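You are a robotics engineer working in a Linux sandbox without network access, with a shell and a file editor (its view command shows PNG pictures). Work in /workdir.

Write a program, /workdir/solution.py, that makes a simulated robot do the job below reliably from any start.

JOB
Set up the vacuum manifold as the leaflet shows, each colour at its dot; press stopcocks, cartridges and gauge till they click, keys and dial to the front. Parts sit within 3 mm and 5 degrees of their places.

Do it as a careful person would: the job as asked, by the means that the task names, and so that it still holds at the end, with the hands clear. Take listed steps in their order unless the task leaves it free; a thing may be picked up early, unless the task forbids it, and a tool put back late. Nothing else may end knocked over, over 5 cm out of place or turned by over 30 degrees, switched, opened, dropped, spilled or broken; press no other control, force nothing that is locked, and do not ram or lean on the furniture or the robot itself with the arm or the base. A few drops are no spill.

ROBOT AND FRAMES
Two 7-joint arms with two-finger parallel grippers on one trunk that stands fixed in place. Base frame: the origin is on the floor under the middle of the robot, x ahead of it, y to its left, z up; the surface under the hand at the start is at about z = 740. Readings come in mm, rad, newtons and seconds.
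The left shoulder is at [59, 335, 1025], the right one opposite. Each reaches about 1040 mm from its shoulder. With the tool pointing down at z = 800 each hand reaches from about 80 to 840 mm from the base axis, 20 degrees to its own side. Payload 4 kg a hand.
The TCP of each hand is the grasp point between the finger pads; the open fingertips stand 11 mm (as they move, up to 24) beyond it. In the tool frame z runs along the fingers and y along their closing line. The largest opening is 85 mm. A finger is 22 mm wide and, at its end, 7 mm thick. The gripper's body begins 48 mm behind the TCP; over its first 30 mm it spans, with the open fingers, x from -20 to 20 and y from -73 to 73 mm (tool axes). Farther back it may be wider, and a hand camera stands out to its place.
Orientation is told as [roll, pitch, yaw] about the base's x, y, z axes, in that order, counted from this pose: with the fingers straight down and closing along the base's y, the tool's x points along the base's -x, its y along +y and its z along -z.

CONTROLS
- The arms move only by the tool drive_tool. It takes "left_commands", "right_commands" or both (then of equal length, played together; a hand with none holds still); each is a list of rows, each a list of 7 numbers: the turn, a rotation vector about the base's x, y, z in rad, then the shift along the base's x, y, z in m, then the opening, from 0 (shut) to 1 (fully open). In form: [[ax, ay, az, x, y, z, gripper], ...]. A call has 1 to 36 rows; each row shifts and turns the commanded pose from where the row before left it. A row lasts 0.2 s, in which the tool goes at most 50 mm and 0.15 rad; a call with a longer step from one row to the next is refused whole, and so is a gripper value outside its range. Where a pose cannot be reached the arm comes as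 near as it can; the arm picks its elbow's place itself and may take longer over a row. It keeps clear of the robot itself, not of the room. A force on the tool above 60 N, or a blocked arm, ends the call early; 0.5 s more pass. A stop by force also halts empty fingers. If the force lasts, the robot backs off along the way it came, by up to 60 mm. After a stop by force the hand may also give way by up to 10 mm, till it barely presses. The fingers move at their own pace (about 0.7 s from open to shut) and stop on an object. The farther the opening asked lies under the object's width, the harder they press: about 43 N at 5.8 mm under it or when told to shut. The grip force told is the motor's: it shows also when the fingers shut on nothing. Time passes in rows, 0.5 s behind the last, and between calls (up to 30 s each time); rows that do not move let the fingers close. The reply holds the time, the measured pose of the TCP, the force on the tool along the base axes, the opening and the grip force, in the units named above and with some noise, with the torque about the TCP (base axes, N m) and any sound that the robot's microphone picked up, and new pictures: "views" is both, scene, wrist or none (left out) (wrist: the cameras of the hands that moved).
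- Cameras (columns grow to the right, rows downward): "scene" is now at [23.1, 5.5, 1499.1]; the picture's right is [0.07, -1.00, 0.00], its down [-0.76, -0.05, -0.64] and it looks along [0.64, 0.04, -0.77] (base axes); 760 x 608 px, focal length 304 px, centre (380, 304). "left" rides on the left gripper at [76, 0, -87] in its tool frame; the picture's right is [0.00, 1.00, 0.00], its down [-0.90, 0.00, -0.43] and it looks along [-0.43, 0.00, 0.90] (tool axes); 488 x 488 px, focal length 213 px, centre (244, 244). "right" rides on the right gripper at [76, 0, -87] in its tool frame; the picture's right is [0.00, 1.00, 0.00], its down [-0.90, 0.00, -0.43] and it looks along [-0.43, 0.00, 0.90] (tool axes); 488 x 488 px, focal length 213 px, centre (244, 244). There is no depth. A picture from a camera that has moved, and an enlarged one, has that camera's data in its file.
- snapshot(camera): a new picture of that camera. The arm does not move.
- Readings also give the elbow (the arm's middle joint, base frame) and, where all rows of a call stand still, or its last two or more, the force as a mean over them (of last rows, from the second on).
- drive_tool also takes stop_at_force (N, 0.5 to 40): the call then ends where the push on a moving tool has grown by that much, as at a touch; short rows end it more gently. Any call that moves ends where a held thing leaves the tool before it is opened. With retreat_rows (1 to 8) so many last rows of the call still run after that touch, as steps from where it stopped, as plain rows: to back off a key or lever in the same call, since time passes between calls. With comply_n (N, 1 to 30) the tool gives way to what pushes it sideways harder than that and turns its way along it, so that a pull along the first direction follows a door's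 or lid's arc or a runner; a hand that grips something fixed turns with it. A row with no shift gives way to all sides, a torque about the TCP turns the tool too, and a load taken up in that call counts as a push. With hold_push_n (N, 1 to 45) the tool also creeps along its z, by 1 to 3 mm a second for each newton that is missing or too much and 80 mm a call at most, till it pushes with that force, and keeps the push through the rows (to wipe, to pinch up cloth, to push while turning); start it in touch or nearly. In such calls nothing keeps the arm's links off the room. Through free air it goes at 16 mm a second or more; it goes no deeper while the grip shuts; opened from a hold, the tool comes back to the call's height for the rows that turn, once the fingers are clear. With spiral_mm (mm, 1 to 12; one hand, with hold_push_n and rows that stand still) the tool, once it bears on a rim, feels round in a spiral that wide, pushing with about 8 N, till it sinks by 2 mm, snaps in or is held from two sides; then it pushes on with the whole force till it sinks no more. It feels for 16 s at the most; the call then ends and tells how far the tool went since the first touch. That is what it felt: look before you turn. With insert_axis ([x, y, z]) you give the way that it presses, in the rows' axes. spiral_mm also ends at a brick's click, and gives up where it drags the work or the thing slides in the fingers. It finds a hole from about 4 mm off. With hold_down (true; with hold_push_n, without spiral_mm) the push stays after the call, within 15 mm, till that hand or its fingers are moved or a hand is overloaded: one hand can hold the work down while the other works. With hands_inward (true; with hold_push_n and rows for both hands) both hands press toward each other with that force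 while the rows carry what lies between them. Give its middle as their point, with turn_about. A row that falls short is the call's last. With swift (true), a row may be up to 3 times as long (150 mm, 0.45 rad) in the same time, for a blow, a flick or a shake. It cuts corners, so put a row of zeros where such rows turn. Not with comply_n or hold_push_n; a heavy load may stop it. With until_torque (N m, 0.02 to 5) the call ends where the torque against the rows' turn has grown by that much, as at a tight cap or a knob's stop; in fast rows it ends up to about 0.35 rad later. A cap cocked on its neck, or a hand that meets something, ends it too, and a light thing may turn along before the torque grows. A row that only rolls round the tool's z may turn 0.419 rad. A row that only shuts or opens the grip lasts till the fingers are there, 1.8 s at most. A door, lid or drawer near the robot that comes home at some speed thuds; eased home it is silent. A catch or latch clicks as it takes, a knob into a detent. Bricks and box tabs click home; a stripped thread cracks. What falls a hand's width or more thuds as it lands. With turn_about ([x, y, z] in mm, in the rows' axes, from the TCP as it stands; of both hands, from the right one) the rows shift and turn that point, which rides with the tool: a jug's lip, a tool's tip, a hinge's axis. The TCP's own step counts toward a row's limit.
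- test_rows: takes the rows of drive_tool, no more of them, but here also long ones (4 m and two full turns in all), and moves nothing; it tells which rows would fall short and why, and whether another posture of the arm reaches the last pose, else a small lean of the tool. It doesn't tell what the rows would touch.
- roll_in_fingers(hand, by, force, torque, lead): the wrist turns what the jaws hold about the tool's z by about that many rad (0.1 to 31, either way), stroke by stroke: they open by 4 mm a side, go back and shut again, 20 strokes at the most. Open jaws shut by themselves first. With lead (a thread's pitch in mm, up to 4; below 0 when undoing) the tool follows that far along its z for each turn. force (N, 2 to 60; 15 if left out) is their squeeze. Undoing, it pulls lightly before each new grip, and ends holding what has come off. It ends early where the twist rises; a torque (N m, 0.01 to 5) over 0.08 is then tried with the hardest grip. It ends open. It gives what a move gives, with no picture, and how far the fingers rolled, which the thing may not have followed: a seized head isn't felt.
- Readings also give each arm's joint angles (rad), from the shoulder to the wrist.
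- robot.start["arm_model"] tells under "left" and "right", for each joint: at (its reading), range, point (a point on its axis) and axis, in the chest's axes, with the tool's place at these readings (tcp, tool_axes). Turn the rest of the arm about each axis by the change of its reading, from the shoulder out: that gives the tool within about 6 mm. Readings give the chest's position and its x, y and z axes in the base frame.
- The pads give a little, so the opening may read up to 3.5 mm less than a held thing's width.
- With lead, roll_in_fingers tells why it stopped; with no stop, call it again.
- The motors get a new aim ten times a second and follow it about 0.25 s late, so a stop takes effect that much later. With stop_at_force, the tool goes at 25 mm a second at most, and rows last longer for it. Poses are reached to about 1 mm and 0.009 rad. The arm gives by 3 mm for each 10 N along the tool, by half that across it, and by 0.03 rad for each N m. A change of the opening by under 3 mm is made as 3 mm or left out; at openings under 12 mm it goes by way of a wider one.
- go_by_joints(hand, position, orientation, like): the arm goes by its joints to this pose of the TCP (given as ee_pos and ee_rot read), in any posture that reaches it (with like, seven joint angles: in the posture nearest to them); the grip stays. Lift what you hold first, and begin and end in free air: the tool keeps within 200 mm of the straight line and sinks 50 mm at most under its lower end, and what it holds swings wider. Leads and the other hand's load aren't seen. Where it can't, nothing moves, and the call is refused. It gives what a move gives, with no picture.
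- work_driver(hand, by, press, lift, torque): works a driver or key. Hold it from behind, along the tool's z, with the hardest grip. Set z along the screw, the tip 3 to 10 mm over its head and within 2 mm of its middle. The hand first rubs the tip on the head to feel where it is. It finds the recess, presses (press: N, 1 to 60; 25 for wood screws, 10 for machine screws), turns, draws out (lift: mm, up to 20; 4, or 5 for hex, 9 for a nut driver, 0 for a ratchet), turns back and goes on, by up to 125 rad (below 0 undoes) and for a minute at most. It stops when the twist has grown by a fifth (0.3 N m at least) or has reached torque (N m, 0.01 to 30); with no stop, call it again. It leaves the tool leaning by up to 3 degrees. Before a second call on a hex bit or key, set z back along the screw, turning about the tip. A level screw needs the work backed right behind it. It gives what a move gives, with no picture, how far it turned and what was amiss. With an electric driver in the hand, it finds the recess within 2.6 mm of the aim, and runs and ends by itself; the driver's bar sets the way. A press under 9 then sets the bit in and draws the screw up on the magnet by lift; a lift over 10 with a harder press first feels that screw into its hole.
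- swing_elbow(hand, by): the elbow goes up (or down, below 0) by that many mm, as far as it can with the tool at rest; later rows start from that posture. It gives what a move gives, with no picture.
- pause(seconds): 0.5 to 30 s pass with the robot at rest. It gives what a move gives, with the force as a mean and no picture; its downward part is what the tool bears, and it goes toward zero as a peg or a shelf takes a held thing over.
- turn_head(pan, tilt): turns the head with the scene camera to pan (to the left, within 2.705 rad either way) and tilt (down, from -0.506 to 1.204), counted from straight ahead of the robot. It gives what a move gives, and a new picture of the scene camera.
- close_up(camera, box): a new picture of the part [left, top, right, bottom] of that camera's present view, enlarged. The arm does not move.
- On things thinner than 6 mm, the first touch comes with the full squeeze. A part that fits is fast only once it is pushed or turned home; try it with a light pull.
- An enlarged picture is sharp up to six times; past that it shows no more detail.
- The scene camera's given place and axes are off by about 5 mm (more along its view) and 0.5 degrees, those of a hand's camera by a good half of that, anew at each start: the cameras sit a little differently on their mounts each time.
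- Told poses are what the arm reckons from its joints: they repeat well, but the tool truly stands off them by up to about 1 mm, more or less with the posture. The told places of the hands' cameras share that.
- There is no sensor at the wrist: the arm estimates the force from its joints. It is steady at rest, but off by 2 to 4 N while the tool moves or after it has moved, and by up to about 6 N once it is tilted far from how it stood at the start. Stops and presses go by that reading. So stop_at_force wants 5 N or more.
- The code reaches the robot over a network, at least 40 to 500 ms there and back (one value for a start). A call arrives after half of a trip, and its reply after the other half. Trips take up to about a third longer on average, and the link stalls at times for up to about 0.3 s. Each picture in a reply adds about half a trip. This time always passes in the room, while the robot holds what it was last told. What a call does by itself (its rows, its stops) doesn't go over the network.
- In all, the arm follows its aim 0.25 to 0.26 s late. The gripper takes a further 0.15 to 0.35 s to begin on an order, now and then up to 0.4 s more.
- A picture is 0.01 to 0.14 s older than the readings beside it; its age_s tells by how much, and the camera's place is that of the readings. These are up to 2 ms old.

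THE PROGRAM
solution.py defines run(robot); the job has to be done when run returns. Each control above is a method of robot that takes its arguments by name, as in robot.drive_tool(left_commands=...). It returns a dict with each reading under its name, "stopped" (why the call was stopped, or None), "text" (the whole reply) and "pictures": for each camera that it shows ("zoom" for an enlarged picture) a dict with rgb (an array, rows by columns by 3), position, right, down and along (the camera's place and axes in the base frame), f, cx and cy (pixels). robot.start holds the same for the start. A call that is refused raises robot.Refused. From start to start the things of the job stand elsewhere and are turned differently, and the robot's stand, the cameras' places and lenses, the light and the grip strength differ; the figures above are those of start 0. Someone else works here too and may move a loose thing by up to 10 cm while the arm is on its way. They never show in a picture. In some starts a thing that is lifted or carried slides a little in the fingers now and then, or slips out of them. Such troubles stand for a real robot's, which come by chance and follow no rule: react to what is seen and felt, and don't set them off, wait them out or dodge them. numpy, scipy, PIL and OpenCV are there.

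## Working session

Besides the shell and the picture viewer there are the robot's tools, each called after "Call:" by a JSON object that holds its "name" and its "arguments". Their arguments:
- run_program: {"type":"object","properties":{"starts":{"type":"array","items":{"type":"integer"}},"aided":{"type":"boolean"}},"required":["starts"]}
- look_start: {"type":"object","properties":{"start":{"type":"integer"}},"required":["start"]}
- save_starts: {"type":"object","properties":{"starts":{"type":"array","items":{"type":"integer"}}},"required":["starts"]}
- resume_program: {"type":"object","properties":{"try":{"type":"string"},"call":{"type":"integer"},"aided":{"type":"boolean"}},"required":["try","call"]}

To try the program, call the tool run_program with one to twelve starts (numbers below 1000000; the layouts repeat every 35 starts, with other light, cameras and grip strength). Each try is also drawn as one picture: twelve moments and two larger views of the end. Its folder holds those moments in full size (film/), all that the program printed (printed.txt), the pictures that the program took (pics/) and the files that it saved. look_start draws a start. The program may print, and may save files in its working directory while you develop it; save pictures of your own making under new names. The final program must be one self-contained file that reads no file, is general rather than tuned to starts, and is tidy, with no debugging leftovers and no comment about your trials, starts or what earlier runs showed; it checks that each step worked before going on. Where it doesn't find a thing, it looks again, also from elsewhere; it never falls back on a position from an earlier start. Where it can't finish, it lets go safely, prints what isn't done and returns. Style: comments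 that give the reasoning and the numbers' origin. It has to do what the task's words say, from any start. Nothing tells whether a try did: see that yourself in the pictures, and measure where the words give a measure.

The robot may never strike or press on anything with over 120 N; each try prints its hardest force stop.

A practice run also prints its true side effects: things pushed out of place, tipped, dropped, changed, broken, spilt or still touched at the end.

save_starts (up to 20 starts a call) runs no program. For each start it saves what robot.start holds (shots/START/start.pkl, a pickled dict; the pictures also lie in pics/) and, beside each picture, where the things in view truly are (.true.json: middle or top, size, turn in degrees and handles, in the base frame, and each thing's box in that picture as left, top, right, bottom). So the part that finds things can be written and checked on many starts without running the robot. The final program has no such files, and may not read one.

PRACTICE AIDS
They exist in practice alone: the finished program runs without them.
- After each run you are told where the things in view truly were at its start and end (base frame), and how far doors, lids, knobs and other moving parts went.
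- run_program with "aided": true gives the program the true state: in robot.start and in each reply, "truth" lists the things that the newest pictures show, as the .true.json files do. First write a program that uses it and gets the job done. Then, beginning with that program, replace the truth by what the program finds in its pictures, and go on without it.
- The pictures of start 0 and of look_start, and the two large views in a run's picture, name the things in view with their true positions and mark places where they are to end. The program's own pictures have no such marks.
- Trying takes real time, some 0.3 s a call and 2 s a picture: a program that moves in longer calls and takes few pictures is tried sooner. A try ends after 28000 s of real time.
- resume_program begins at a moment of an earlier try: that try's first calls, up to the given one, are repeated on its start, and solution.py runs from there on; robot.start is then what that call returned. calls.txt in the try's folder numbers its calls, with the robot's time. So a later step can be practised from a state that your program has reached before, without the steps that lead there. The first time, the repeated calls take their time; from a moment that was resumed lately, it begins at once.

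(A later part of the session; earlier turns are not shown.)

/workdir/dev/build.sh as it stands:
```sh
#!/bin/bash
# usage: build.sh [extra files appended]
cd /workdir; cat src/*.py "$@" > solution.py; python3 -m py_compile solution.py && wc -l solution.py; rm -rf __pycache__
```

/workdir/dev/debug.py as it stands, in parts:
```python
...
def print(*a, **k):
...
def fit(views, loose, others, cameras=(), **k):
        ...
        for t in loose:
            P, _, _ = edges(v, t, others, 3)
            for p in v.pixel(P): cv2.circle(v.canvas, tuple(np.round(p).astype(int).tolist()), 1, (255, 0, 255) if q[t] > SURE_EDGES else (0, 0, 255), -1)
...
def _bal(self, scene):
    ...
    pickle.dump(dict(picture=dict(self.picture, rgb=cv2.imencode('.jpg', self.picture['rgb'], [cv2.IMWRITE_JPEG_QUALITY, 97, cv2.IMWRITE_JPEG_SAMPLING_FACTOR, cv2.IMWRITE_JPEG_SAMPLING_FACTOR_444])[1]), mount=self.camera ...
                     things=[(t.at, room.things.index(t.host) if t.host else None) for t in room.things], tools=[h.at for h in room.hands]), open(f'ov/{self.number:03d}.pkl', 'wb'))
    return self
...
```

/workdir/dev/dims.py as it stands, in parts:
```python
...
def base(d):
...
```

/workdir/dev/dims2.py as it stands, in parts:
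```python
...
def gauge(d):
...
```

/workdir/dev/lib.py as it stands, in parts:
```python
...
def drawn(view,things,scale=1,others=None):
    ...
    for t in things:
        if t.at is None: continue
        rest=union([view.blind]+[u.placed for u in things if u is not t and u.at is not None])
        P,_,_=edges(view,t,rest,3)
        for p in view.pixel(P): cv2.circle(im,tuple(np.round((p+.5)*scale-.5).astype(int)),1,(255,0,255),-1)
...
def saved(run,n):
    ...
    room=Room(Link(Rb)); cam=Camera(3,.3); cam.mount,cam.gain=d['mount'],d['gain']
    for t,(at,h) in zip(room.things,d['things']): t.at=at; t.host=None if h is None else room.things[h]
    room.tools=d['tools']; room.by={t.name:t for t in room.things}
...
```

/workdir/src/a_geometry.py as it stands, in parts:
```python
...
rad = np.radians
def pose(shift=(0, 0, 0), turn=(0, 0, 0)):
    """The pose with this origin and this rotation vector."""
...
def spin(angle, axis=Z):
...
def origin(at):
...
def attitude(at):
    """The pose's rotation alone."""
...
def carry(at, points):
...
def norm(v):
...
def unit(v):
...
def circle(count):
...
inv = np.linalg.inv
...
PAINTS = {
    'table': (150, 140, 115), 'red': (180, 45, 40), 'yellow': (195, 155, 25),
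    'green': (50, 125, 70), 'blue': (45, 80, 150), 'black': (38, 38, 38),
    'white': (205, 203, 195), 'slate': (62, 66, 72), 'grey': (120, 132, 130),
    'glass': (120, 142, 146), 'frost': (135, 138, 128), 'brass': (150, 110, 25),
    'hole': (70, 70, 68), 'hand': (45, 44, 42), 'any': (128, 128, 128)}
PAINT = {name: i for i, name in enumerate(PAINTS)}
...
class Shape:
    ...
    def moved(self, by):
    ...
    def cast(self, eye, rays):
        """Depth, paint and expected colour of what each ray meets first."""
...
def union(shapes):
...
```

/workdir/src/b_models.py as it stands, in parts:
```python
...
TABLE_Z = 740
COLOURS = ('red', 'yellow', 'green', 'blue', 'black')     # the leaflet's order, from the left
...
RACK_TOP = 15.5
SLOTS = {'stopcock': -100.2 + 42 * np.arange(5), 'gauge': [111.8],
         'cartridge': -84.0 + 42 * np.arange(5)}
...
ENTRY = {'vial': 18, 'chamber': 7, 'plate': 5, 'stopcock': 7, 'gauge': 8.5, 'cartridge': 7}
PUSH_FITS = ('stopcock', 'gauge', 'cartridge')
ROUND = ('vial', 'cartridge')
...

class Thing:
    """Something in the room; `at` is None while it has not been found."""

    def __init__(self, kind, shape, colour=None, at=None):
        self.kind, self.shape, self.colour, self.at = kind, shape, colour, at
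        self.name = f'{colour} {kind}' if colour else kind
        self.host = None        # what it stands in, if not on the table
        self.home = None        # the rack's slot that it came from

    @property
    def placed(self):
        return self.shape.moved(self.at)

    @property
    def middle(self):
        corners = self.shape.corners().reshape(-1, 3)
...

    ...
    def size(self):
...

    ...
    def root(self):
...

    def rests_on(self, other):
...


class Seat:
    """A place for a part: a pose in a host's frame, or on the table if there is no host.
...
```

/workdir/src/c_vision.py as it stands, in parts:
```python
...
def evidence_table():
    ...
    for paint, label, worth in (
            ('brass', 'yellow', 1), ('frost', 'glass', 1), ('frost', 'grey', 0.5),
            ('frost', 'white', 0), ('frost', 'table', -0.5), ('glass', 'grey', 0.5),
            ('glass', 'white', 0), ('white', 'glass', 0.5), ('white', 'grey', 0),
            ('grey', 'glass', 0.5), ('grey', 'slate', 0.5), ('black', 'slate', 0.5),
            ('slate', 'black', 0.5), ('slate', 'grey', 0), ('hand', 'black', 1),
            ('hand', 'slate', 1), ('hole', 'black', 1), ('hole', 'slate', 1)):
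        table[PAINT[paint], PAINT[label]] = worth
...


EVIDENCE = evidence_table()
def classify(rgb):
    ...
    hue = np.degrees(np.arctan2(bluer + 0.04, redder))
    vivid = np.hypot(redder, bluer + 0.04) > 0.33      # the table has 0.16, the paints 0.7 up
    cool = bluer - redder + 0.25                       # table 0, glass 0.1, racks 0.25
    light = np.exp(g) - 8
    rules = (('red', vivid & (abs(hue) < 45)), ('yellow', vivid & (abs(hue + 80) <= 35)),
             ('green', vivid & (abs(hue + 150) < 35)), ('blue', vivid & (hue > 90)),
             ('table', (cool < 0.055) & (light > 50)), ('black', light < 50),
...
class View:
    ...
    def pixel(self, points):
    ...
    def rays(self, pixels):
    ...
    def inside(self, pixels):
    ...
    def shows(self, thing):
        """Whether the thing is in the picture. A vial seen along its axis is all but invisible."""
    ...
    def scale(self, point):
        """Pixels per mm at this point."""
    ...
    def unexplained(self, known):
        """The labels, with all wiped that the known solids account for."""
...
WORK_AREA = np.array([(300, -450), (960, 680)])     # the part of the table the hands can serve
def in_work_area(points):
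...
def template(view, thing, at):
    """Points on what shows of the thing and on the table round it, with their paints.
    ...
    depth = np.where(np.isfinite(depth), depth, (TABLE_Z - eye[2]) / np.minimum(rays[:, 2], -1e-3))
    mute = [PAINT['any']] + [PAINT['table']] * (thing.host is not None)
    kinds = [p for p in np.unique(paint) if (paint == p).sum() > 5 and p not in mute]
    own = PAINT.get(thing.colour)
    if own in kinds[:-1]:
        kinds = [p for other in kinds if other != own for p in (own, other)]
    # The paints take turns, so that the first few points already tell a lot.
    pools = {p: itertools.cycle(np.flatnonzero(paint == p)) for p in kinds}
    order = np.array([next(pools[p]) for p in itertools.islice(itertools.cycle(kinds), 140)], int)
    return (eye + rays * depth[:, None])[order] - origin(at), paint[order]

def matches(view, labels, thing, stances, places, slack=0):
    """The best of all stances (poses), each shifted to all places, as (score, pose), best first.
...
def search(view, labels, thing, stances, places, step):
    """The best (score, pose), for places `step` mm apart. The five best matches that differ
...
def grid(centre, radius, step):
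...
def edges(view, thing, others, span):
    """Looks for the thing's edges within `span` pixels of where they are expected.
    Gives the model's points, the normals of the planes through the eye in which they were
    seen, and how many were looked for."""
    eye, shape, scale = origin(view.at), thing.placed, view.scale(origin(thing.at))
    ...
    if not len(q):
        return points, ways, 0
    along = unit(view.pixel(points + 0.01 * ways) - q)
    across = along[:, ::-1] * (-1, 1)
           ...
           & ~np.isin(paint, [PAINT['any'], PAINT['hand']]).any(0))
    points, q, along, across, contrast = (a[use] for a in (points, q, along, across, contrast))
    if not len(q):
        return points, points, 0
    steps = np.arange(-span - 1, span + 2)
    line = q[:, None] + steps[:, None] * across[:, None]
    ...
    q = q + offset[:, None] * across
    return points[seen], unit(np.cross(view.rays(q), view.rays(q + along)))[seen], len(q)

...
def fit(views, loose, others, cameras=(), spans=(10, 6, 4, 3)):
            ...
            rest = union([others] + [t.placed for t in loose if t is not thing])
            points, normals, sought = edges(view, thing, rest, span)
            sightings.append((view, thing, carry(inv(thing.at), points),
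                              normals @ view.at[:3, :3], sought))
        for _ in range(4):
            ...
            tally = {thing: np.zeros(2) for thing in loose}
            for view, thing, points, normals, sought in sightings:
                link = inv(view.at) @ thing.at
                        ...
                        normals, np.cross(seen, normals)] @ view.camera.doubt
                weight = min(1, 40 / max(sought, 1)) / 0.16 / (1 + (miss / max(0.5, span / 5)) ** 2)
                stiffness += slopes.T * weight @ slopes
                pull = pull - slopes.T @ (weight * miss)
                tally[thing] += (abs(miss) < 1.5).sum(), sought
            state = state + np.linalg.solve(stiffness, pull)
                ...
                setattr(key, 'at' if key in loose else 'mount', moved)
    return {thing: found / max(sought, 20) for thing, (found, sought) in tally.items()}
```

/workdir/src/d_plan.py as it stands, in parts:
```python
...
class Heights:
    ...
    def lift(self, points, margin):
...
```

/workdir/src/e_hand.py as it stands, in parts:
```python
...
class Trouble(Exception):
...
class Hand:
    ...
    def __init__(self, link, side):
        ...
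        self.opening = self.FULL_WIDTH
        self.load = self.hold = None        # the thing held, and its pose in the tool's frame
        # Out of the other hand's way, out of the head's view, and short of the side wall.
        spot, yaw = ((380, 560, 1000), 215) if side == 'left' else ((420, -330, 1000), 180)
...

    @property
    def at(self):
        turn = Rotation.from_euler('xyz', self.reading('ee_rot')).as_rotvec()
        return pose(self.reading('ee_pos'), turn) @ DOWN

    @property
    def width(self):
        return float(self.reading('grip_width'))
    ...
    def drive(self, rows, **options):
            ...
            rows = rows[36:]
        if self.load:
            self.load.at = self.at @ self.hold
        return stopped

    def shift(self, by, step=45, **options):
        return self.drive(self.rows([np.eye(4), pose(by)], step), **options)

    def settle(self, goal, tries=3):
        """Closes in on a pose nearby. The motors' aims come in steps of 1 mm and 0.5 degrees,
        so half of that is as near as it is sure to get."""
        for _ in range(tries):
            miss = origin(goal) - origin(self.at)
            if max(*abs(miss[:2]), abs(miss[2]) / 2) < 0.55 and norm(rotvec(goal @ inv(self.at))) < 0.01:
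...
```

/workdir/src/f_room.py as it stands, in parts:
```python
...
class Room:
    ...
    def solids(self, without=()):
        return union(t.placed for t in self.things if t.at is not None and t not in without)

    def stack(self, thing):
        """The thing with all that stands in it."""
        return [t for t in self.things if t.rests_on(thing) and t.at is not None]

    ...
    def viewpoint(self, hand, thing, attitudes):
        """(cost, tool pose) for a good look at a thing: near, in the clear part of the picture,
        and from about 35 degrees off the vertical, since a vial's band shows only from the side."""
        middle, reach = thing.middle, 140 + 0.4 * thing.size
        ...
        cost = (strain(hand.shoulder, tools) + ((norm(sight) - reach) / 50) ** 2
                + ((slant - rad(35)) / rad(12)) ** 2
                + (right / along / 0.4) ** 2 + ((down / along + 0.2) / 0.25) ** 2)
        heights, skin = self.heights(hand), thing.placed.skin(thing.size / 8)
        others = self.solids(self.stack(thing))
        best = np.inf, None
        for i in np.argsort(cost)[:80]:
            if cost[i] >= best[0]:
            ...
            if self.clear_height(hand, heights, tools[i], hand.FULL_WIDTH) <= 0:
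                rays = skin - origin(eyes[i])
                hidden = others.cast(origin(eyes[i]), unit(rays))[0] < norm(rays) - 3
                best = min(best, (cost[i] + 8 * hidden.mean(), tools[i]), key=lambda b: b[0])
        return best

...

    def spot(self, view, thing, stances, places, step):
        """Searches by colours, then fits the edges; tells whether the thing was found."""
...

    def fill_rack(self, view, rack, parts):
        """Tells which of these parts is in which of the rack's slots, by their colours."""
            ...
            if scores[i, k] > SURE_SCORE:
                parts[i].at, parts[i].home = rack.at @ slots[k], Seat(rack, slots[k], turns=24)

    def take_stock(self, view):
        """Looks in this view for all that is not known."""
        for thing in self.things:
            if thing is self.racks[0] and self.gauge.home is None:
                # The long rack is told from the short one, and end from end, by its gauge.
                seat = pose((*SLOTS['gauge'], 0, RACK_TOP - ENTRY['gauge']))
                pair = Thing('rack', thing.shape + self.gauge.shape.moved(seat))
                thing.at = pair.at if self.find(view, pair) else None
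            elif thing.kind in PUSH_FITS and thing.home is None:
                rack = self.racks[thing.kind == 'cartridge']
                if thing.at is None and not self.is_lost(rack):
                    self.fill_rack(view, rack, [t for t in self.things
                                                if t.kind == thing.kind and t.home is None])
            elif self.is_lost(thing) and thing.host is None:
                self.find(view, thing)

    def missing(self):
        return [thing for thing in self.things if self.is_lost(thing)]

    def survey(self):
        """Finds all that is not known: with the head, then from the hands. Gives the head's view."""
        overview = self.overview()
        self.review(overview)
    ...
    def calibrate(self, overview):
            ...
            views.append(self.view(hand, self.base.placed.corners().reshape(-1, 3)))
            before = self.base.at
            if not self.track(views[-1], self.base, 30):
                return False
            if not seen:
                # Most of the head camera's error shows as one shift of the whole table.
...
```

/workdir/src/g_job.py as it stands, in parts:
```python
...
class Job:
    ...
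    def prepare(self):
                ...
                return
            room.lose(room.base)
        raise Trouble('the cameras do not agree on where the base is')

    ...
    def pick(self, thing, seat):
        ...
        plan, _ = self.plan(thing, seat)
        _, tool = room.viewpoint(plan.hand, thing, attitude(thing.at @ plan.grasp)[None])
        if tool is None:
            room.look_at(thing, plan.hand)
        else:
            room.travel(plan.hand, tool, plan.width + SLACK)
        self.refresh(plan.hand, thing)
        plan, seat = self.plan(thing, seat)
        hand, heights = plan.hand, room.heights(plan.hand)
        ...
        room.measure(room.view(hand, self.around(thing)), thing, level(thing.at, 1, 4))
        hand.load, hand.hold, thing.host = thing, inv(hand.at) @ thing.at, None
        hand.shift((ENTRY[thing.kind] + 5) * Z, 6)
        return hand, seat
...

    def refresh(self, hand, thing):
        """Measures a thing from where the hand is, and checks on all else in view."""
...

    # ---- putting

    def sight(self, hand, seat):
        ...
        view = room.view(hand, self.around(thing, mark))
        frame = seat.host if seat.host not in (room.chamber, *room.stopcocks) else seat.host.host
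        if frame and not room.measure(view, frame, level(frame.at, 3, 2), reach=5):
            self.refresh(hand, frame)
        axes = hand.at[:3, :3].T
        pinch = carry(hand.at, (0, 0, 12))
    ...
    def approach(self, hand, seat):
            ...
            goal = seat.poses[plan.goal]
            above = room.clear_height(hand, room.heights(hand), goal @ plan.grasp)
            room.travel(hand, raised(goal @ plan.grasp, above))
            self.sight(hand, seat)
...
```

View /tmp/m.png

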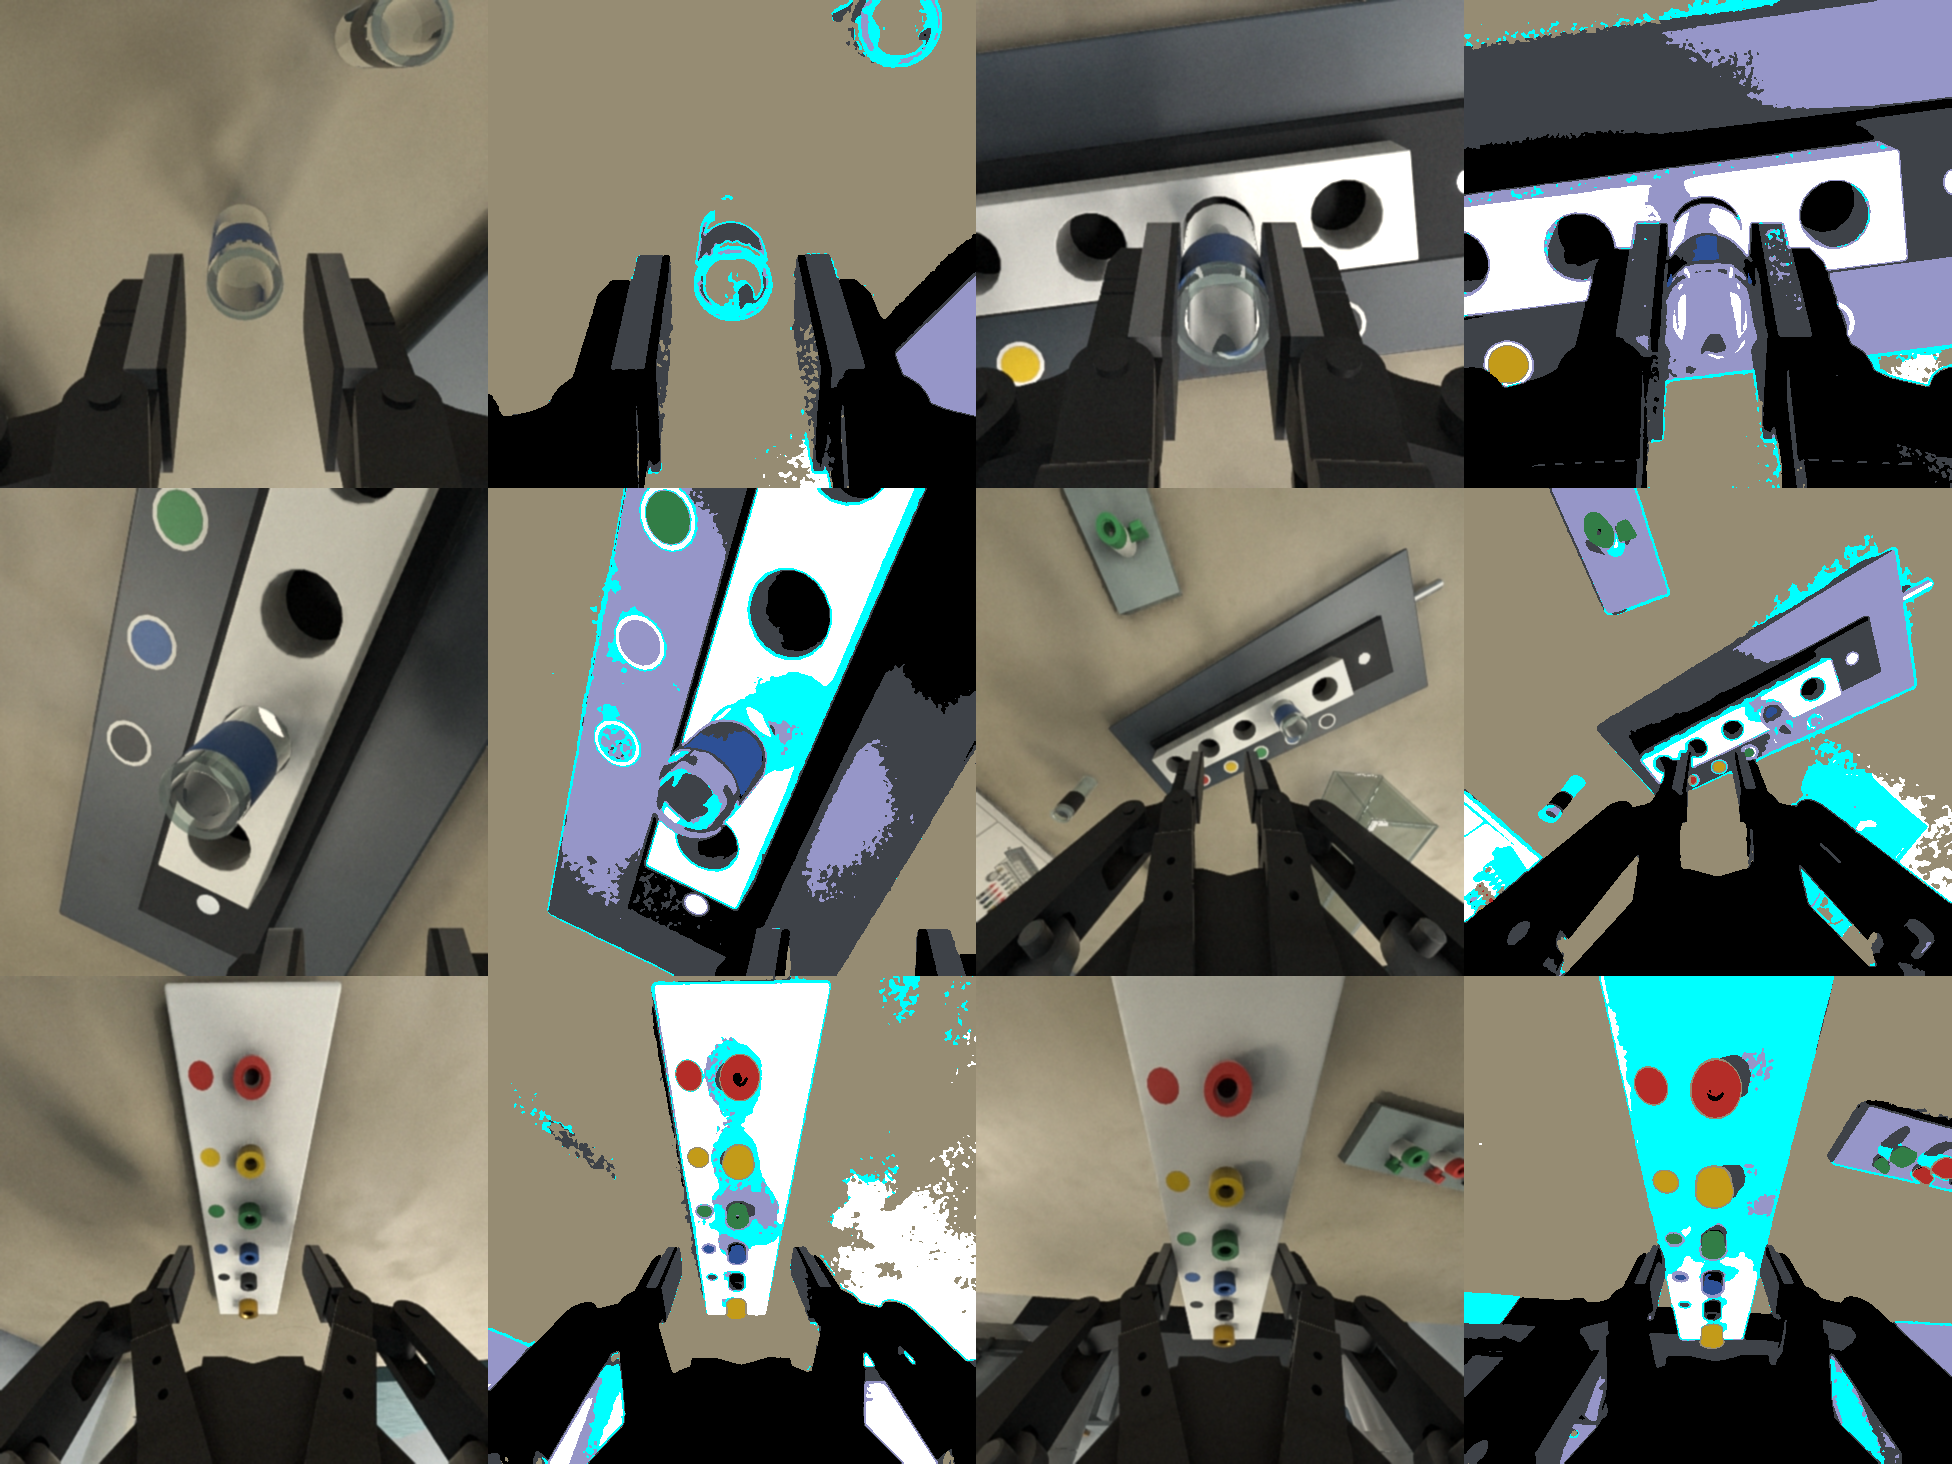

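```bash
cd /workdir; cat > /tmp/a.py <<'E'
exec(open('/workdir/dev/lib.py').read())
v,room=saved('014',46)
b=room.base; w=room.whole(b)
labels=v.unexplained(room.solids(room.stack(b)))
names=list(PAINTS)
for t in (b,w):
    P,pa=template(v,t,t.at); q=np.rint(v.pixel(P+origin(t.at))).astype(int).clip(0,487)
    l=labels[q[:,1],q[:,0]]
    for p in np.unique(pa): print(names[p],(pa==p).sum(),EVIDENCE[p,l[pa==p]].mean().round(2),[names[i] for i in l[pa==p]][:14])
    print(matches(v,labels,t,[attitude(t.at)],grid(origin(t.at),6,1))[0][0])
for n,pts in ((44,[(150,155),(128,255),(230,265),(400,250),(420,120),(120,380)]),(30,[(245,240),(230,245)]),(39,[(245,250),(100,120),(400,60)])):
    v,_=saved('014',n); s=v.size[0]/488
    for x,y in pts:
        c=v.rgb[int(y*s),int(x*s)]; r,g,bb=np.log(c+8); print(n,x,y,c.round(),np.round([r-g,bb-g+.04,np.hypot(r-g,bb-g+.04)],2))
E
python3 /tmp/a.py
```

```text
table 16 0.62 ['glass', 'table', 'any', 'table', 'table', 'table', 'table', 'table', 'table', 'table', 'table', 'table', 'glass', 'table']
red 16 -0.06 ['any', 'table', 'any', 'any', 'any', 'red', 'glass', 'any', 'any', 'any', 'any', 'any', 'any', 'any']
yellow 16 0.88 ['yellow', 'yellow', 'yellow', 'yellow', 'yellow', 'yellow', 'yellow', 'yellow', 'table', 'yellow', 'yellow', 'yellow', 'yellow', 'yellow']
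green 16 0.31 ['any', 'green', 'any', 'any', 'white', 'any', 'green', 'green', 'green', 'white', 'any', 'green', 'any', 'green']
blue 16 -1.0 ['grey', 'grey', 'grey', 'grey', 'grey', 'grey', 'grey', 'grey', 'grey', 'grey', 'grey', 'grey', 'grey', 'grey']
black 15 -0.5 ['slate', 'glass', 'glass', 'black', 'grey', 'white', 'grey', 'grey', 'black', 'grey', 'grey', 'grey', 'grey', 'black']
white 15 0.23 ['white', 'table', 'glass', 'white', 'table', 'glass', 'white', 'glass', 'any', 'table', 'any', 'grey', 'grey', 'white']
slate 15 0.07 ['grey', 'any', 'grey', 'slate', 'grey', 'grey', 'glass', 'slate', 'grey', 'glass', 'grey', 'grey', 'any', 'slate']
hole 15 0.27 ['any', 'any', 'black', 'grey', 'glass', 'black', 'any', 'black', 'glass', 'slate', 'black', 'glass', 'slate', 'slate']
0.1392857142857143
table 14 0.0 ['glass', 'any', 'table', 'any', 'any', 'glass', 'table', 'glass', 'any', 'table', 'any', 'any', 'glass', 'table']
red 14 -0.14 ['any', 'table', 'any', 'any', 'any', 'any', 'any', 'table', 'any', 'any', 'any', 'any', 'any', 'any']
yellow 14 0.57 ['yellow', 'yellow', 'yellow', 'table', 'yellow', 'yellow', 'yellow', 'yellow', 'table', 'yellow', 'yellow', 'yellow', 'table', 'yellow']
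green 14 0.07 ['any', 'any', 'any', 'green', 'any', 'any', 'any', 'any', 'any', 'any', 'any', 'any', 'any', 'any']
blue 14 -0.71 ['grey', 'grey', 'grey', 'grey', 'grey', 'slate', 'slate', 'blue', 'grey', 'grey', 'slate', 'blue', 'grey', 'slate']
black 14 -0.5 ['slate', 'glass', 'grey', 'grey', 'grey', 'grey', 'grey', 'glass', 'black', 'grey', 'grey', 'slate', 'black', 'glass']
white 14 0.25 ['white', 'table', 'glass', 'slate', 'glass', 'glass', 'white', 'grey', 'grey', 'grey', 'white', 'grey', 'grey', 'white']
slate 14 -0.07 ['grey', 'any', 'grey', 'grey', 'grey', 'glass', 'grey', 'grey', 'any', 'slate', 'grey', 'grey', 'grey', 'glass']
frost 14 0.36 ['grey', 'grey', 'grey', 'grey', 'glass', 'slate', 'grey', 'grey', 'glass', 'slate', 'grey', 'grey', 'grey', 'grey']
hole 14 0.0 ['any', 'any', 'black', 'grey', 'glass', 'any', 'black', 'glass', 'grey', 'any', 'slate', 'any', 'any', 'slate']
0.05
44 150 155 [ 99. 116. 147.] [-0.15  0.26  0.3 ]
44 128 255 [92. 90. 84.] [ 0.02 -0.02  0.03]
44 230 265 [42. 54. 74.] [-0.23  0.31  0.38]
44 400 250 [83. 84. 80.] [-0.01 -0.01  0.02]
44 420 120 [17. 18. 18.] [-0.04  0.04  0.06]
44 120 380 [86. 87. 85.] [-0.02  0.02  0.02]
30 245 240 [64. 67. 69.] [-0.05  0.06  0.08]
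30 230 245 [114. 111.  94.] [ 0.03 -0.11  0.11]
39 245 250 [53. 66. 92.] [-0.2   0.34  0.39]
39 100 120 [53. 58. 61.] [-0.08  0.09  0.12]
39 400 60 [113. 118. 120.] [-0.04  0.06  0.07]
```

```bash
cd /workdir; python3 - <<'E'
import re
p='src/c_vision.py'; s=open(p).read()
s=s.replace("""            ('brass', 'yellow', 1), ('frost', 'glass', 1), ('frost', 'grey', 0.5),
            ('frost', 'white', 0), ('frost', 'table', -0.5), ('glass', 'grey', 0.5),
            ('glass', 'white', 0), ('white', 'glass', 0.5), ('white', 'grey', 0),
            ('grey', 'glass', 0.5), ('grey', 'slate', 0.5), ('black', 'slate', 0.5),
            ('slate', 'black', 0.5), ('slate', 'grey', 0), ('hand', 'black', 1),
            ('hand', 'slate', 1), ('hole', 'black', 1), ('hole', 'slate', 1)):""",
"""            ('brass', 'yellow', 1), ('blue', 'slate', -0.5), ('frost', 'glass', 1),
            ('frost', 'grey', 0.5), ('frost', 'white', 0), ('frost', 'table', -0.5),
            ('glass', 'grey', 0.5), ('glass', 'white', 0), ('white', 'glass', 0.5),
            ('white', 'grey', 0.2), ('grey', 'glass', 0.5), ('grey', 'slate', 0.5),
            ('black', 'slate', 0.7), ('black', 'grey', -0.5), ('slate', 'black', 0.7),
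            ('slate', 'grey', 0.4), ('slate', 'glass', 0), ('hand', 'black', 1),
            ('hand', 'slate', 1), ('hole', 'black', 1), ('hole', 'slate', 1)):""")
s=s.replace("""    vivid = np.hypot(redder, bluer + 0.04) > 0.33      # the table has 0.16, the paints 0.7 up
""","""    vivid = np.hypot(redder, bluer + 0.04) > 0.33      # the table has 0.16, the paints 0.7 up
""")
s=s.replace("""('blue', vivid & (hue > 90)),""","""('blue', (cool > 0.58) & (hue > 90)),""")
s=s.replace("""# table 0, glass 0.1, racks 0.25""","""# table 0, glass 0.1, racks 0.25, blue 0.7 up""")
s=s.replace("""    Each paint has the same say, but a part's own colour as much as all the others.\"\"\"""","""    Each paint has the same say; but a part's own colour has as much as all the others, and a
    big thing's small colour marks share one.\"\"\"""")
s=s.replace("""    mute = [PAINT['any']] + [PAINT['table']] * (thing.host is not None)
    kinds = [p for p in np.unique(paint) if (paint == p).sum() > 5 and p not in mute]
    own = PAINT.get(thing.colour)
    if own in kinds[:-1]:
        kinds = [p for other in kinds if other != own for p in (own, other)]
    # The paints take turns, so that the first few points already tell a lot.
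    pools = {p: itertools.cycle(np.flatnonzero(paint == p)) for p in kinds}
""","""    mute = [PAINT['any']] + [PAINT['table']] * (thing.host is not None)
    own, marks = PAINT.get(thing.colour), [PAINT[colour] for colour in COLOURS[:4]]
    group = np.where(np.isin(paint, marks) & (paint != own), -1, paint)
    kinds = [p for p in np.unique(group) if (group == p).sum() > 5 and p not in mute]
    if own in kinds and len(kinds) > 1:
        kinds = [p for other in kinds if other != own for p in (own, other)]
    # The paints take turns, so that the first few points already tell a lot.
    pools = {p: itertools.cycle(np.flatnonzero(group == p)) for p in kinds}
""")
# edge worth
s=s.replace("""    Gives the model's points, the normals of the planes through the eye in which they were
    seen, and how many were looked for.\"\"\"""","""    Gives the model's points, the normals of the planes through the eye in which they were
    seen, their worth, and the worth of all that were looked for.\"\"\"""")
s=s.replace("""        return points, ways, 0
""","""        return points, points, np.zeros(0), 0
""")
s=s.replace("""    points, q, along, across, contrast = (a[use] for a in (points, q, along, across, contrast))
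    if not len(q):
        return points, points, 0
""","""    # A vial's glass bends what is behind it, so only its band's edges are quite as modelled.
    worth = np.where((thing.kind != 'vial') | np.isin(paint, PAINT.get(thing.colour)).any(0), 1, 0.2)
    points, q, along, across, contrast, worth = (
        a[use] for a in (points, q, along, across, contrast, worth))
    if not len(q):
        return points, points, worth, 0
""")
s=s.replace("""    return points[seen], unit(np.cross(view.rays(q), view.rays(q + along)))[seen], len(q)""",
"""    normals = unit(np.cross(view.rays(q), view.rays(q + along)))
    return points[seen], normals[seen], worth[seen], worth.sum()""")
s=s.replace("""            points, normals, sought = edges(view, thing, rest, span)
            sightings.append((view, thing, carry(inv(thing.at), points),
                              normals @ view.at[:3, :3], sought))""","""            points, normals, worth, sought = edges(view, thing, rest, span)
            sightings.append((view, thing, carry(inv(thing.at), points),
                              normals @ view.at[:3, :3], worth, sought))""")
s=s.replace("for view, thing, points, normals, sought in sightings:","for view, thing, points, normals, worth, sought in sightings:")
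s=s.replace("""                weight = min(1, 40 / max(sought, 1)) / 0.16 / (1 + (miss / max(0.5, span / 5)) ** 2)
""","""                weight = (worth * 40 / max(sought, 40) / 0.16
                          / (1 + (miss / max(0.5, span / 5)) ** 2))
""")
s=s.replace("tally[thing] += (abs(miss) < 1.5).sum(), sought","tally[thing] += worth[abs(miss) < 1.5].sum(), sought")
s=s.replace("found / max(sought, 20)","found / max(sought, 15)")
open(p,'w').write(s)
for p in ('dev/debug.py','dev/lib.py'):
    s=open(p).read(); s=s.replace("P, _, _ = edges","P, *_ = edges").replace("P,_,_=edges","P,*_=edges"); open(p,'w').write(s)
E
cat > dev/bench.py <<'E'
exec(open('/workdir/dev/lib.py').read())
import os,collections
run=sys.argv[1]; ns=sorted(int(os.path.basename(f)[:3]) for f in glob.glob(f'/workdir/runs/{run}*/ov/*.pkl'))
ns=[n for n in ns if int(sys.argv[2])<=n<=int(sys.argv[3])][::int(sys.argv[4])]
rng=np.random.default_rng(0); R=collections.defaultdict(list)
for n in ns:
    v,room=saved(run,n)
    for t in room.things:
        if room.is_lost(t) or t.kind=='leaflet' or not v.shows(t) or v.scale(t.middle)<0.9: continue
        if t.host is None and t.at[2,3]>741: continue
        d,_,_=(room.solids(room.stack(t))+v.blind).cast(origin(v.at),unit(t.middle-origin(v.at))[None])
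        if d[0]<norm(t.middle-origin(v.at))-10 and t.size<100: continue
        true=t.at
        for neg in (0,1):
            if neg and t.host: continue
            a=rng.uniform(0,6.3); off=np.array([np.cos(a),np.sin(a),0])*(rng.uniform(35,70) if neg else 4)
            room.move(t,pose(off)@true)
            if v.shows(t):
                labels=v.unexplained(room.solids(room.stack(t)))
                sc,at=search(v,labels,room.whole(t),[attitude(t.at)],grid(origin(t.at),12,2),2)
                room.move(t,at); tr=Thing(t.kind,t.shape,t.colour,at)
                span=int(np.clip((2+t.size/30)*v.scale(t.middle),4,30))
                q=fit([v],{tr:level(at)},room.solids([t]),spans=(span,span,max(span//2,4),4,3))[tr]
                R[t.kind+(' in' if t.host and t.host.kind!='rack' else ''),neg].append((sc,q,norm(origin(tr.at)-origin(true)),n,t.colour))
            room.move(t,true)
for k in sorted(R):
    a=np.array([r[:3] for r in R[k]]); 
    print(k,len(a),'score',np.percentile(a[:,0],[0,10,50,90,100]).round(2),'q',np.percentile(a[:,1],[0,10,50,90,100]).round(2),*([] if k[1] else ['err',np.percentile(a[:,2],[50,90,100]).round(1)]))
    w=sorted(R[k],key=lambda r:(r[0]+r[1])*(-1 if k[1] else 1))[:3]; print('      ',[(round(r[0],2),round(r[1],2),r[3],r[4]) for r in w])
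E
time python3 dev/bench.py 014 26 282 2 2>&1 | sed 's/np.float64//g'
```

```text
('base', 0) 22 score [0.   0.   0.14 0.2  0.31] q [0.4  0.59 0.79 0.88 0.93] err [ 0.7  5.6 17.7]
       [((0.01), (0.4), 161, None), ((0.01), (0.42), 143, None), ((0.0), (0.61), 260, None)]
('base', 1) 21 score [-0.16 -0.11  0.    0.04  0.11] q [0.   0.   0.13 0.35 0.64]
       [((-0.14), (0.64), 230, None), ((-0.05), (0.51), 84, None), ((0.04), (0.35), 244, None)]
('chamber', 0) 2 score [0.   0.02 0.09 0.16 0.18] q [0.   0.09 0.47 0.84 0.93] err [4. 4. 4.]
       [((0.0), (0.0), 28, None), ((0.18), (0.93), 260, None)]
('chamber', 1) 2 score [0.   0.01 0.07 0.13 0.15] q [0.   0.   0.02 0.04 0.04]
       [((0.15), (0.04), 260, None), ((0.0), (0.0), 28, None)]
('plate', 0) 5 score [0.32 0.34 0.39 0.57 0.57] q [0.9  0.93 0.97 0.98 0.99] err [2.8 3.4 3.9]
       [((0.32), (0.9), 281, None), ((0.37), (0.97), 206, None), ((0.39), (0.99), 252, None)]
('plate', 1) 4 score [-0.49 -0.42 -0.23 -0.05  0.01] q [0.09 0.11 0.17 0.32 0.38]
       [((0.01), (0.38), 206, None), ((-0.21), (0.18), 28, None), ((-0.25), (0.09), 281, None)]
('rack', 0) 5 score [0.   0.   0.03 0.24 0.38] q [0.   0.17 0.49 0.79 0.87] err [4.4 9.5 9.8]
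       [((0.0), (0.0), 180, None), ((0.03), (0.43), 180, None), ((0.04), (0.49), 109, None)]
('rack', 1) 5 score [-0.11 -0.08  0.    0.    0.  ] q [0.   0.   0.   0.16 0.21]
       [((-0.11), (0.21), 230, None), ((-0.05), (0.1), 109, None), ((0.0), (0.0), 109, None)]
('stopcock', 0) 11 score [0.14 0.16 0.43 0.54 0.56] q [0.13 0.13 0.85 0.89 0.9 ] err [1.8 8.4 8.5]
       [((0.14), (0.13), 161, 'red'), ((0.16), (0.13), 143, 'red'), ((0.17), (0.77), 152, 'red')]
('vial', 0) 21 score [0.04 0.14 0.56 0.79 0.79] q [0.79 0.87 0.96 0.97 0.98] err [1.4 2.7 4. ]
       [((0.09), (0.79), 33, 'blue'), ((0.04), (0.96), 134, 'black'), ((0.14), (0.96), 152, 'black')]
('vial', 1) 15 score [-0.57 -0.57 -0.51 -0.01  0.  ] q [0.   0.   0.   0.29 0.38]
       [((0.0), (0.31), 109, 'red'), ((-0.09), (0.38), 28, 'blue'), ((0.0), (0.0), 59, 'black')]
('vial in', 0) 18 score [0.   0.09 0.31 0.41 0.44] q [0.28 0.71 0.8  0.9  0.97] err [0.6 1.5 9.2]
       [((0.06), (0.28), 266, 'black'), ((0.1), (0.78), 244, 'blue'), ((0.0), (0.97), 197, 'blue')]
real	0m13.893s
user	0m13.862s
sys	0m0.192s
```

```bash
cd /workdir; python3 - <<'E'
p='src/b_models.py'; s=open(p).read()
a=s.index('class Thing:'); b=s.index('    @property\n    def placed')
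s=s[:a]+'''class Thing:
    """Something in the room. While it is not `found`, `at` is where it was last."""

    def __init__(self, kind, shape, colour=None, at=None):
        self.kind, self.shape, self.colour = kind, shape, colour
        self.name = f'{colour} {kind}' if colour else kind
        self.found, self.at = at is not None, np.eye(4) if at is None else at
        self.host = None        # what it stands in, if it is not loose
        self.home = None        # the rack's slot that it came from

    @property
    def known(self):
        return self.found and (self.host is None or self.host.known)

'''+s[b:]
s=s.replace('''    @property
    def poses(self):''','''    @property
    def frame(self):
        """What the seat is measured by: its host, unless that is small or of glass."""
        return self.host.host if self.host and self.host.kind in ('chamber', 'stopcock') else self.host

    @property
    def poses(self):''')
open(p,'w').write(s)

p='src/e_hand.py'; s=open(p).read()
s=s.replace('''        if self.load:
            self.load.at = self.at @ self.hold
        return stopped
''','''        if self.load:
            self.load.at = self.at @ self.hold
            if self.width < self.load_width / 3 or 'left the tool' in (stopped or ''):
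                thing, self.load = self.load, None
                thing.found = False
                raise Trouble(f'the {thing.name} slipped out of the fingers')
        return stopped

    def take(self, thing):
        self.load, self.hold, self.load_width = thing, inv(self.at) @ thing.at, self.width
        thing.host = None
''')
s=s.replace('''        self.load = self.hold = None        # the thing held, and its pose in the tool's frame
''','''        # The thing held, its pose in the tool's frame, and the opening that it was taken with.
        self.load = self.hold = self.load_width = None
''')
open(p,'w').write(s)

p='src/f_room.py'; s=open(p).read()
s=s.replace("if t.at is not None and t not in without)","if t.known and t not in without)")
s=s.replace("return [t for t in self.things if t.rests_on(thing) and t.at is not None]","return [t for t in self.things if t is thing or (t.found and t.rests_on(thing))]")
s=s.replace('''                rays = skin - origin(eyes[i])
                hidden = others.cast(origin(eyes[i]), unit(rays))[0] < norm(rays) - 3
''','''                rays = skin - origin(eyes[i])
                screens = others + load.moved(tools[i])
                hidden = screens.cast(origin(eyes[i]), unit(rays))[0] < norm(rays) - 3
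''')
s=s.replace('''        others = self.solids(self.stack(thing))
        best = np.inf, None
''','''        others = self.solids([hand.load, *self.stack(thing)])
        load = hand.load.shape.moved(hand.hold) if hand.load else union([])
        best = np.inf, None
''')
s=s.replace("+ ((slant - rad(35)) / rad(12)) ** 2","+ ((slant - rad(38)) / rad(8 if thing.kind == 'vial' else 14)) ** 2")
s=s.replace("and from about 35 degrees off","and from about 40 degrees off")
a=s.index("    def spot(self"); b=s.index("    def fill_rack")
s=s[:a]+'''    def spot(self, view, thing, stances, places, step, least=SURE_SCORE):
        """Searches by colours, then fits the edges; tells whether the thing was found."""
        before, labels = thing.at, view.unexplained(self.solids(self.stack(thing)))
        score, at = search(view, labels, self.whole(thing), stances, places, step)
        if score < least:
            return False
        self.move(thing, at)
        found, thing.found = thing.found, True
        if self.measure(view, thing, level(at), reach=2 + thing.size / 30):
            return True
        self.move(thing, before)
        thing.found = found
        return False

    def track(self, view, thing, radius):
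        """Looks for a thing within this distance of where it was. Its edges alone can confirm
        a big thing, which a hand's camera often sees only in part."""
        if thing.size > 100 and self.measure(view, thing, level(thing.at), reach=min(radius, 7)):
            return True
        return self.spot(view, thing, [attitude(thing.at)], grid(origin(thing.at), radius, 2), 2, least=0)

    def review(self, view):
        """Marks as lost whatever this view shows to be gone from its place."""
        for thing in self.things:
            loose = thing.host is None and all(thing is not hand.load for hand in self.hands)
            if loose and thing.found and view.shows(thing):
                labels = view.unexplained(self.solids(self.stack(thing)))
                score, _ = matches(view, labels, self.whole(thing), [attitude(thing.at)],
                                   grid(origin(thing.at), 6, 1.5))[0]
                thing.found = score > -0.2

    def find(self, view, thing):
        """Looks all over the table for a thing that stands on it."""
        step = 3 if thing.size < 100 else 6
        places = grid(np.append(WORK_AREA.mean(0), TABLE_Z), 700, step)
        stances = spin(np.zeros(1) if thing.kind in ROUND else circle(60))
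        if thing is self.leaflet:
            places, stances = places + 200 * X, spin(rad(np.arange(-120, -59, 3)))
        places = places[(in_work_area(places) | (thing is self.leaflet))
                        & view.inside(view.pixel(places))]
        if thing is not self.leaflet and self.leaflet.found:
            free = Heights(self.solids(), self.leaflet).lift(places[:, None], 2) < 1
            places = places[free]
        return len(places) > 0 and self.spot(view, thing, stances, places, step)

'''+s[b:]
s=s.replace('''                parts[i].at, parts[i].home = rack.at @ slots[k], Seat(rack, slots[k], turns=24)
''','''                parts[i].home = Seat(rack, slots[k], turns=24)
                parts[i].at, parts[i].found = parts[i].home.at, True
''')
a=s.index("    def take_stock"); b=s.index("    def survey")
s=s[:a]+'''    def take_stock(self, view):
        """Looks in this view for all that is not known."""
        for thing in self.things:
            if thing.found:
                continue
            if thing is self.racks[0] and self.gauge.home is None:
                # The long rack is told from the short one, and end from end, by its gauge.
                seat = pose((*SLOTS['gauge'], 0, RACK_TOP - ENTRY['gauge']))
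                pair = Thing('rack', thing.shape + self.gauge.shape.moved(seat))
                thing.found, thing.at = self.find(view, pair), pair.at
            elif thing.kind in PUSH_FITS and thing.home is None:
                rack = self.racks[thing.kind == 'cartridge']
                if rack.found:
                    self.fill_rack(view, rack, [t for t in self.things
                                                if t.kind == thing.kind and t.home is None])
            else:
                self.find(view, thing)

    def missing(self):
        return [thing for thing in self.things if not thing.found]

'''+s[b:]
s=s.replace('''            before = self.base.at
            if not self.track(views[-1], self.base, 30):
                return False
''','''            before = self.base.at
            if not self.spot(views[-1], self.base, [attitude(before)], grid(origin(before), 30, 2), 2):
                return False
''')
open(p,'w').write(s)

p='src/g_job.py'; s=open(p).read()
s=s.replace("            room.lose(room.base)\n","            room.base.found = False\n")
s=s.replace('''        _, tool = room.viewpoint(plan.hand, thing, attitude(thing.at @ plan.grasp)[None])
        if tool is None:
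            room.look_at(thing, plan.hand)
        else:
            room.travel(plan.hand, tool, plan.width + SLACK)
        self.refresh(plan.hand, thing)
''','''        self.glance(plan.hand, thing, thing.at @ plan.grasp, plan.width + SLACK)
''')
s=s.replace("        hand.load, hand.hold, thing.host = thing, inv(hand.at) @ thing.at, None\n","        hand.take(thing)\n")
a=s.index("    def refresh"); b=s.index("    # ---- putting")
s=s[:a]+'''    def glance(self, hand, thing, tool, opening=None):
        """Measures a thing, and checks on all else in view, with the hand already turned as it
        is in `tool`. If the thing is not there, it looks once more from elsewhere."""
        room = self.room
        _, tool = room.viewpoint(hand, thing, attitude(tool)[None])
        for tool in (tool, None):
            if tool is None:
                room.look_at(thing, hand)
            else:
                room.travel(hand, tool, opening)
            view = room.view(hand)
            room.review(view)
            if room.missing():
                break
            if room.track(view, thing, 12):
                return
        else:
            thing.root.found = False
        raise Trouble('moved: ' + ', '.join(thing.name for thing in room.missing()))

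'''+s[b:]
s=s.replace('''        frame = seat.host if seat.host not in (room.chamber, *room.stopcocks) else seat.host.host
        if frame and not room.measure(view, frame, level(frame.at, 3, 2), reach=5):
            self.refresh(hand, frame)
''','''        if seat.frame and thing is not room.plate and not room.track(view, seat.frame, 5):
            self.glance(hand, seat.frame, hand.at)
            return
''')
s=s.replace('''            above = room.clear_height(hand, room.heights(hand), goal @ plan.grasp)
''','''            if seat.frame and thing is room.plate:      # from above, it hides its seat
                self.glance(hand, seat.frame, goal @ plan.grasp)
            above = room.clear_height(hand, room.heights(hand), goal @ plan.grasp)
''')
s=s.replace('''        frame = seat.host if seat.host not in (room.chamber, *room.stopcocks) else seat.host.host
        room.measure(view, frame, level(frame.at, 3, 2), reach=5)
''','''        room.track(view, seat.frame, 5)
''')
open(p,'w').write(s)
for p in ('dev/debug.py',):
    s=open(p).read()
    s=s.replace("things=[(t.at, room.things.index(t.host) if t.host else None) for t in room.things]","things=[(t.at if t.found else None, room.things.index(t.host) if t.host else None) for t in room.things]")
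    open(p,'w').write(s)
p='dev/lib.py'; s=open(p).read()
s=s.replace("t.at=at; t.host","t.found=at is not None and at[2,3]>0; t.at=np.eye(4) if at is None else at; t.host").replace("if t.at is None: continue","if not t.known: continue").replace("u.at is not None","u.known")
open(p,'w').write(s)
E
grep -n "is_lost\|\.lose\|at is None\|at is not None" src/*.py; sed -i 's/room.is_lost(t)/not t.known/' dev/bench.py; dev/build.sh dev/debug.py
```

```text
src/b_models.py:114:        self.found, self.at = at is not None, np.eye(4) if at is None else at
src/d_plan.py:149:            if at is not None and cost < best.cost:
1613 solution.py
```

Call:
{"name": "run_program", "arguments": {"starts": [0]}}

```text
start 0: the program ran to its end; ended at 22 s after 11 calls; force stops 0; side effects: none; picture: runs/015_start0/film.png
truly, at the start (base frame, mm): manifold base middle [551.0, 89.0, 759.0], turned -172.0 degrees; red catch vial middle [768.0, -178.0, 766.0], turned -8.0 degrees; yellow catch vial middle [843.0, 216.0, 766.0], turned -2.0 degrees; green catch vial middle [815.0, -82.0, 766.0], turned -72.0 degrees; blue catch vial middle [746.0, 172.0, 766.0], turned -84.0 degrees; black catch vial middle [768.0, 107.0, 766.0], turned 121.0 degrees; glass chamber middle [534.0, 310.0, 775.0], turned -118.0 degrees; manifold top plate middle [776.0, 379.0, 754.0], turned 77.0 degrees; red luer stopcock middle [602.0, -95.0, 765.0], turned -95.0 degrees; red silica cartridge middle [697.0, -345.0, 780.0], turned -94.0 degrees; yellow luer stopcock middle [595.0, -179.0, 765.0], turned -95.0 degrees; yellow silica cartridge middle [702.0, -261.0, 780.0], turned -94.0 degrees; green luer stopcock middle [606.0, -54.0, 765.0], turned -95.0 degrees;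 green silica cartridge middle [705.0, -219.0, 780.0], turned -94.0 degrees; blue luer stopcock middle [592.0, -221.0, 765.0], turned -95.0 degrees; blue silica cartridge middle [707.0, -177.0, 780.0], turned -94.0 degrees
truly, at the end (base frame, mm): manifold base middle [551.0, 89.0, 759.0], turned -172.0 degrees; red catch vial middle [768.0, -178.0, 766.0], turned -8.0 degrees; yellow catch vial middle [843.0, 216.0, 766.0], turned -2.0 degrees; green catch vial middle [815.0, -82.0, 766.0], turned -72.0 degrees; blue catch vial middle [746.0, 172.0, 766.0], turned -84.0 degrees; black catch vial middle [768.0, 107.0, 766.0], turned 121.0 degrees; glass chamber middle [534.0, 310.0, 775.0], turned -118.0 degrees; manifold top plate middle [776.0, 379.0, 754.0], turned 77.0 degrees; red luer stopcock middle [602.0, -95.0, 765.0], turned -95.0 degrees; red silica cartridge middle [697.0, -345.0, 780.0], turned -94.0 degrees; yellow luer stopcock middle [595.0, -179.0, 765.0], turned -95.0 degrees; yellow silica cartridge middle [702.0, -261.0, 780.0], turned -94.0 degrees; green luer stopcock middle [606.0, -54.0, 765.0], turned -95.0 degrees; green silica cartridge middle [705.0, -219.0, 780.0], turned -94.0 degrees; blue luer stopcock middle [592.0, -221.0, 765.0], turned -95.0 degrees; blue silica cartridge middle [707.0, -177.0, 780.0], turned -94.0 degrees
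solution.py:521: RuntimeWarning: divide by zero encountered in remainder
  solid = np.arange(900) % len(shape.half)
Traceback (most recent call last):
  File "solution.py", line 1612, in run
    try: _run(robot)
         ~~~~^^^^^^^
  File "solution.py", line 1537, in run
    job.work()
    ~~~~~~~~^^
  File "solution.py", line 1525, in work
    self.prepare()
    ~~~~~~~~~~~~^^
  File "solution.py", line 1292, in prepare
    if room.calibrate(room.survey()):
                      ~~~~~~~~~~~^^
  File "solution.py", line 1604, in g
    r = f(self, *a, **k)
  File "solution.py", line 1224, in survey
    self.take_stock(overview)
    ~~~~~~~~~~~~~~~^^^^^^^^^^
  File "solution.py", line 1208, in take_stock
    thing.found, thing.at = self.find(view, pair), pair.at
                            ~~~~~~~~~^^^^^^^^^^^^
  File "solution.py", line 1184, in find
    return len(places) > 0 and self.spot(view, thing, stances, places, step)
                               ~~~~~~~~~^^^^^^^^^^^^^^^^^^^^^^^^^^^^^^^^^^^^
  File "solution.py", line 1144, in spot
    score, at = search(view, labels, self.whole(thing), stances, places, step)
                ~~~~~~^^^^^^^^^^^^^^^^^^^^^^^^^^^^^^^^^^^^^^^^^^^^^^^^^^^^^^^^
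  File "solution.py", line 1597, in search
    s, at = _search(view, labels, thing, stances, places, step)
            ~~~~~~~^^^^^^^^^^^^^^^^^^^^^^^^^^^^^^^^^^^^^^^^^^^^
  File "solution.py", line 564, in search
    for _, at in matches(view, labels, thing, stances, places, 0.8 * step):
                 ~~~~~~~^^^^^^^^^^^^^^^^^^^^^^^^^^^^^^^^^^^^^^^^^^^^^^^^^^
  File "solution.py", line 548, in matches
    points, paint = template(view, thing, pose(places.mean(0)) @ stance)
                    ~~~~~~~~^^^^^^^^^^^^^^^^^^^^^^^^^^^^^^^^^^^^^^^^^^^^
  File "solution.py", line 522, in template
    spread = shape.half[solid] + 6 * (rng.random((900, 1)) < 0.35)
             ~~~~~~~~~~^^^^^^^
IndexError: index 0 is out of bounds for axis 0 with size 0
```

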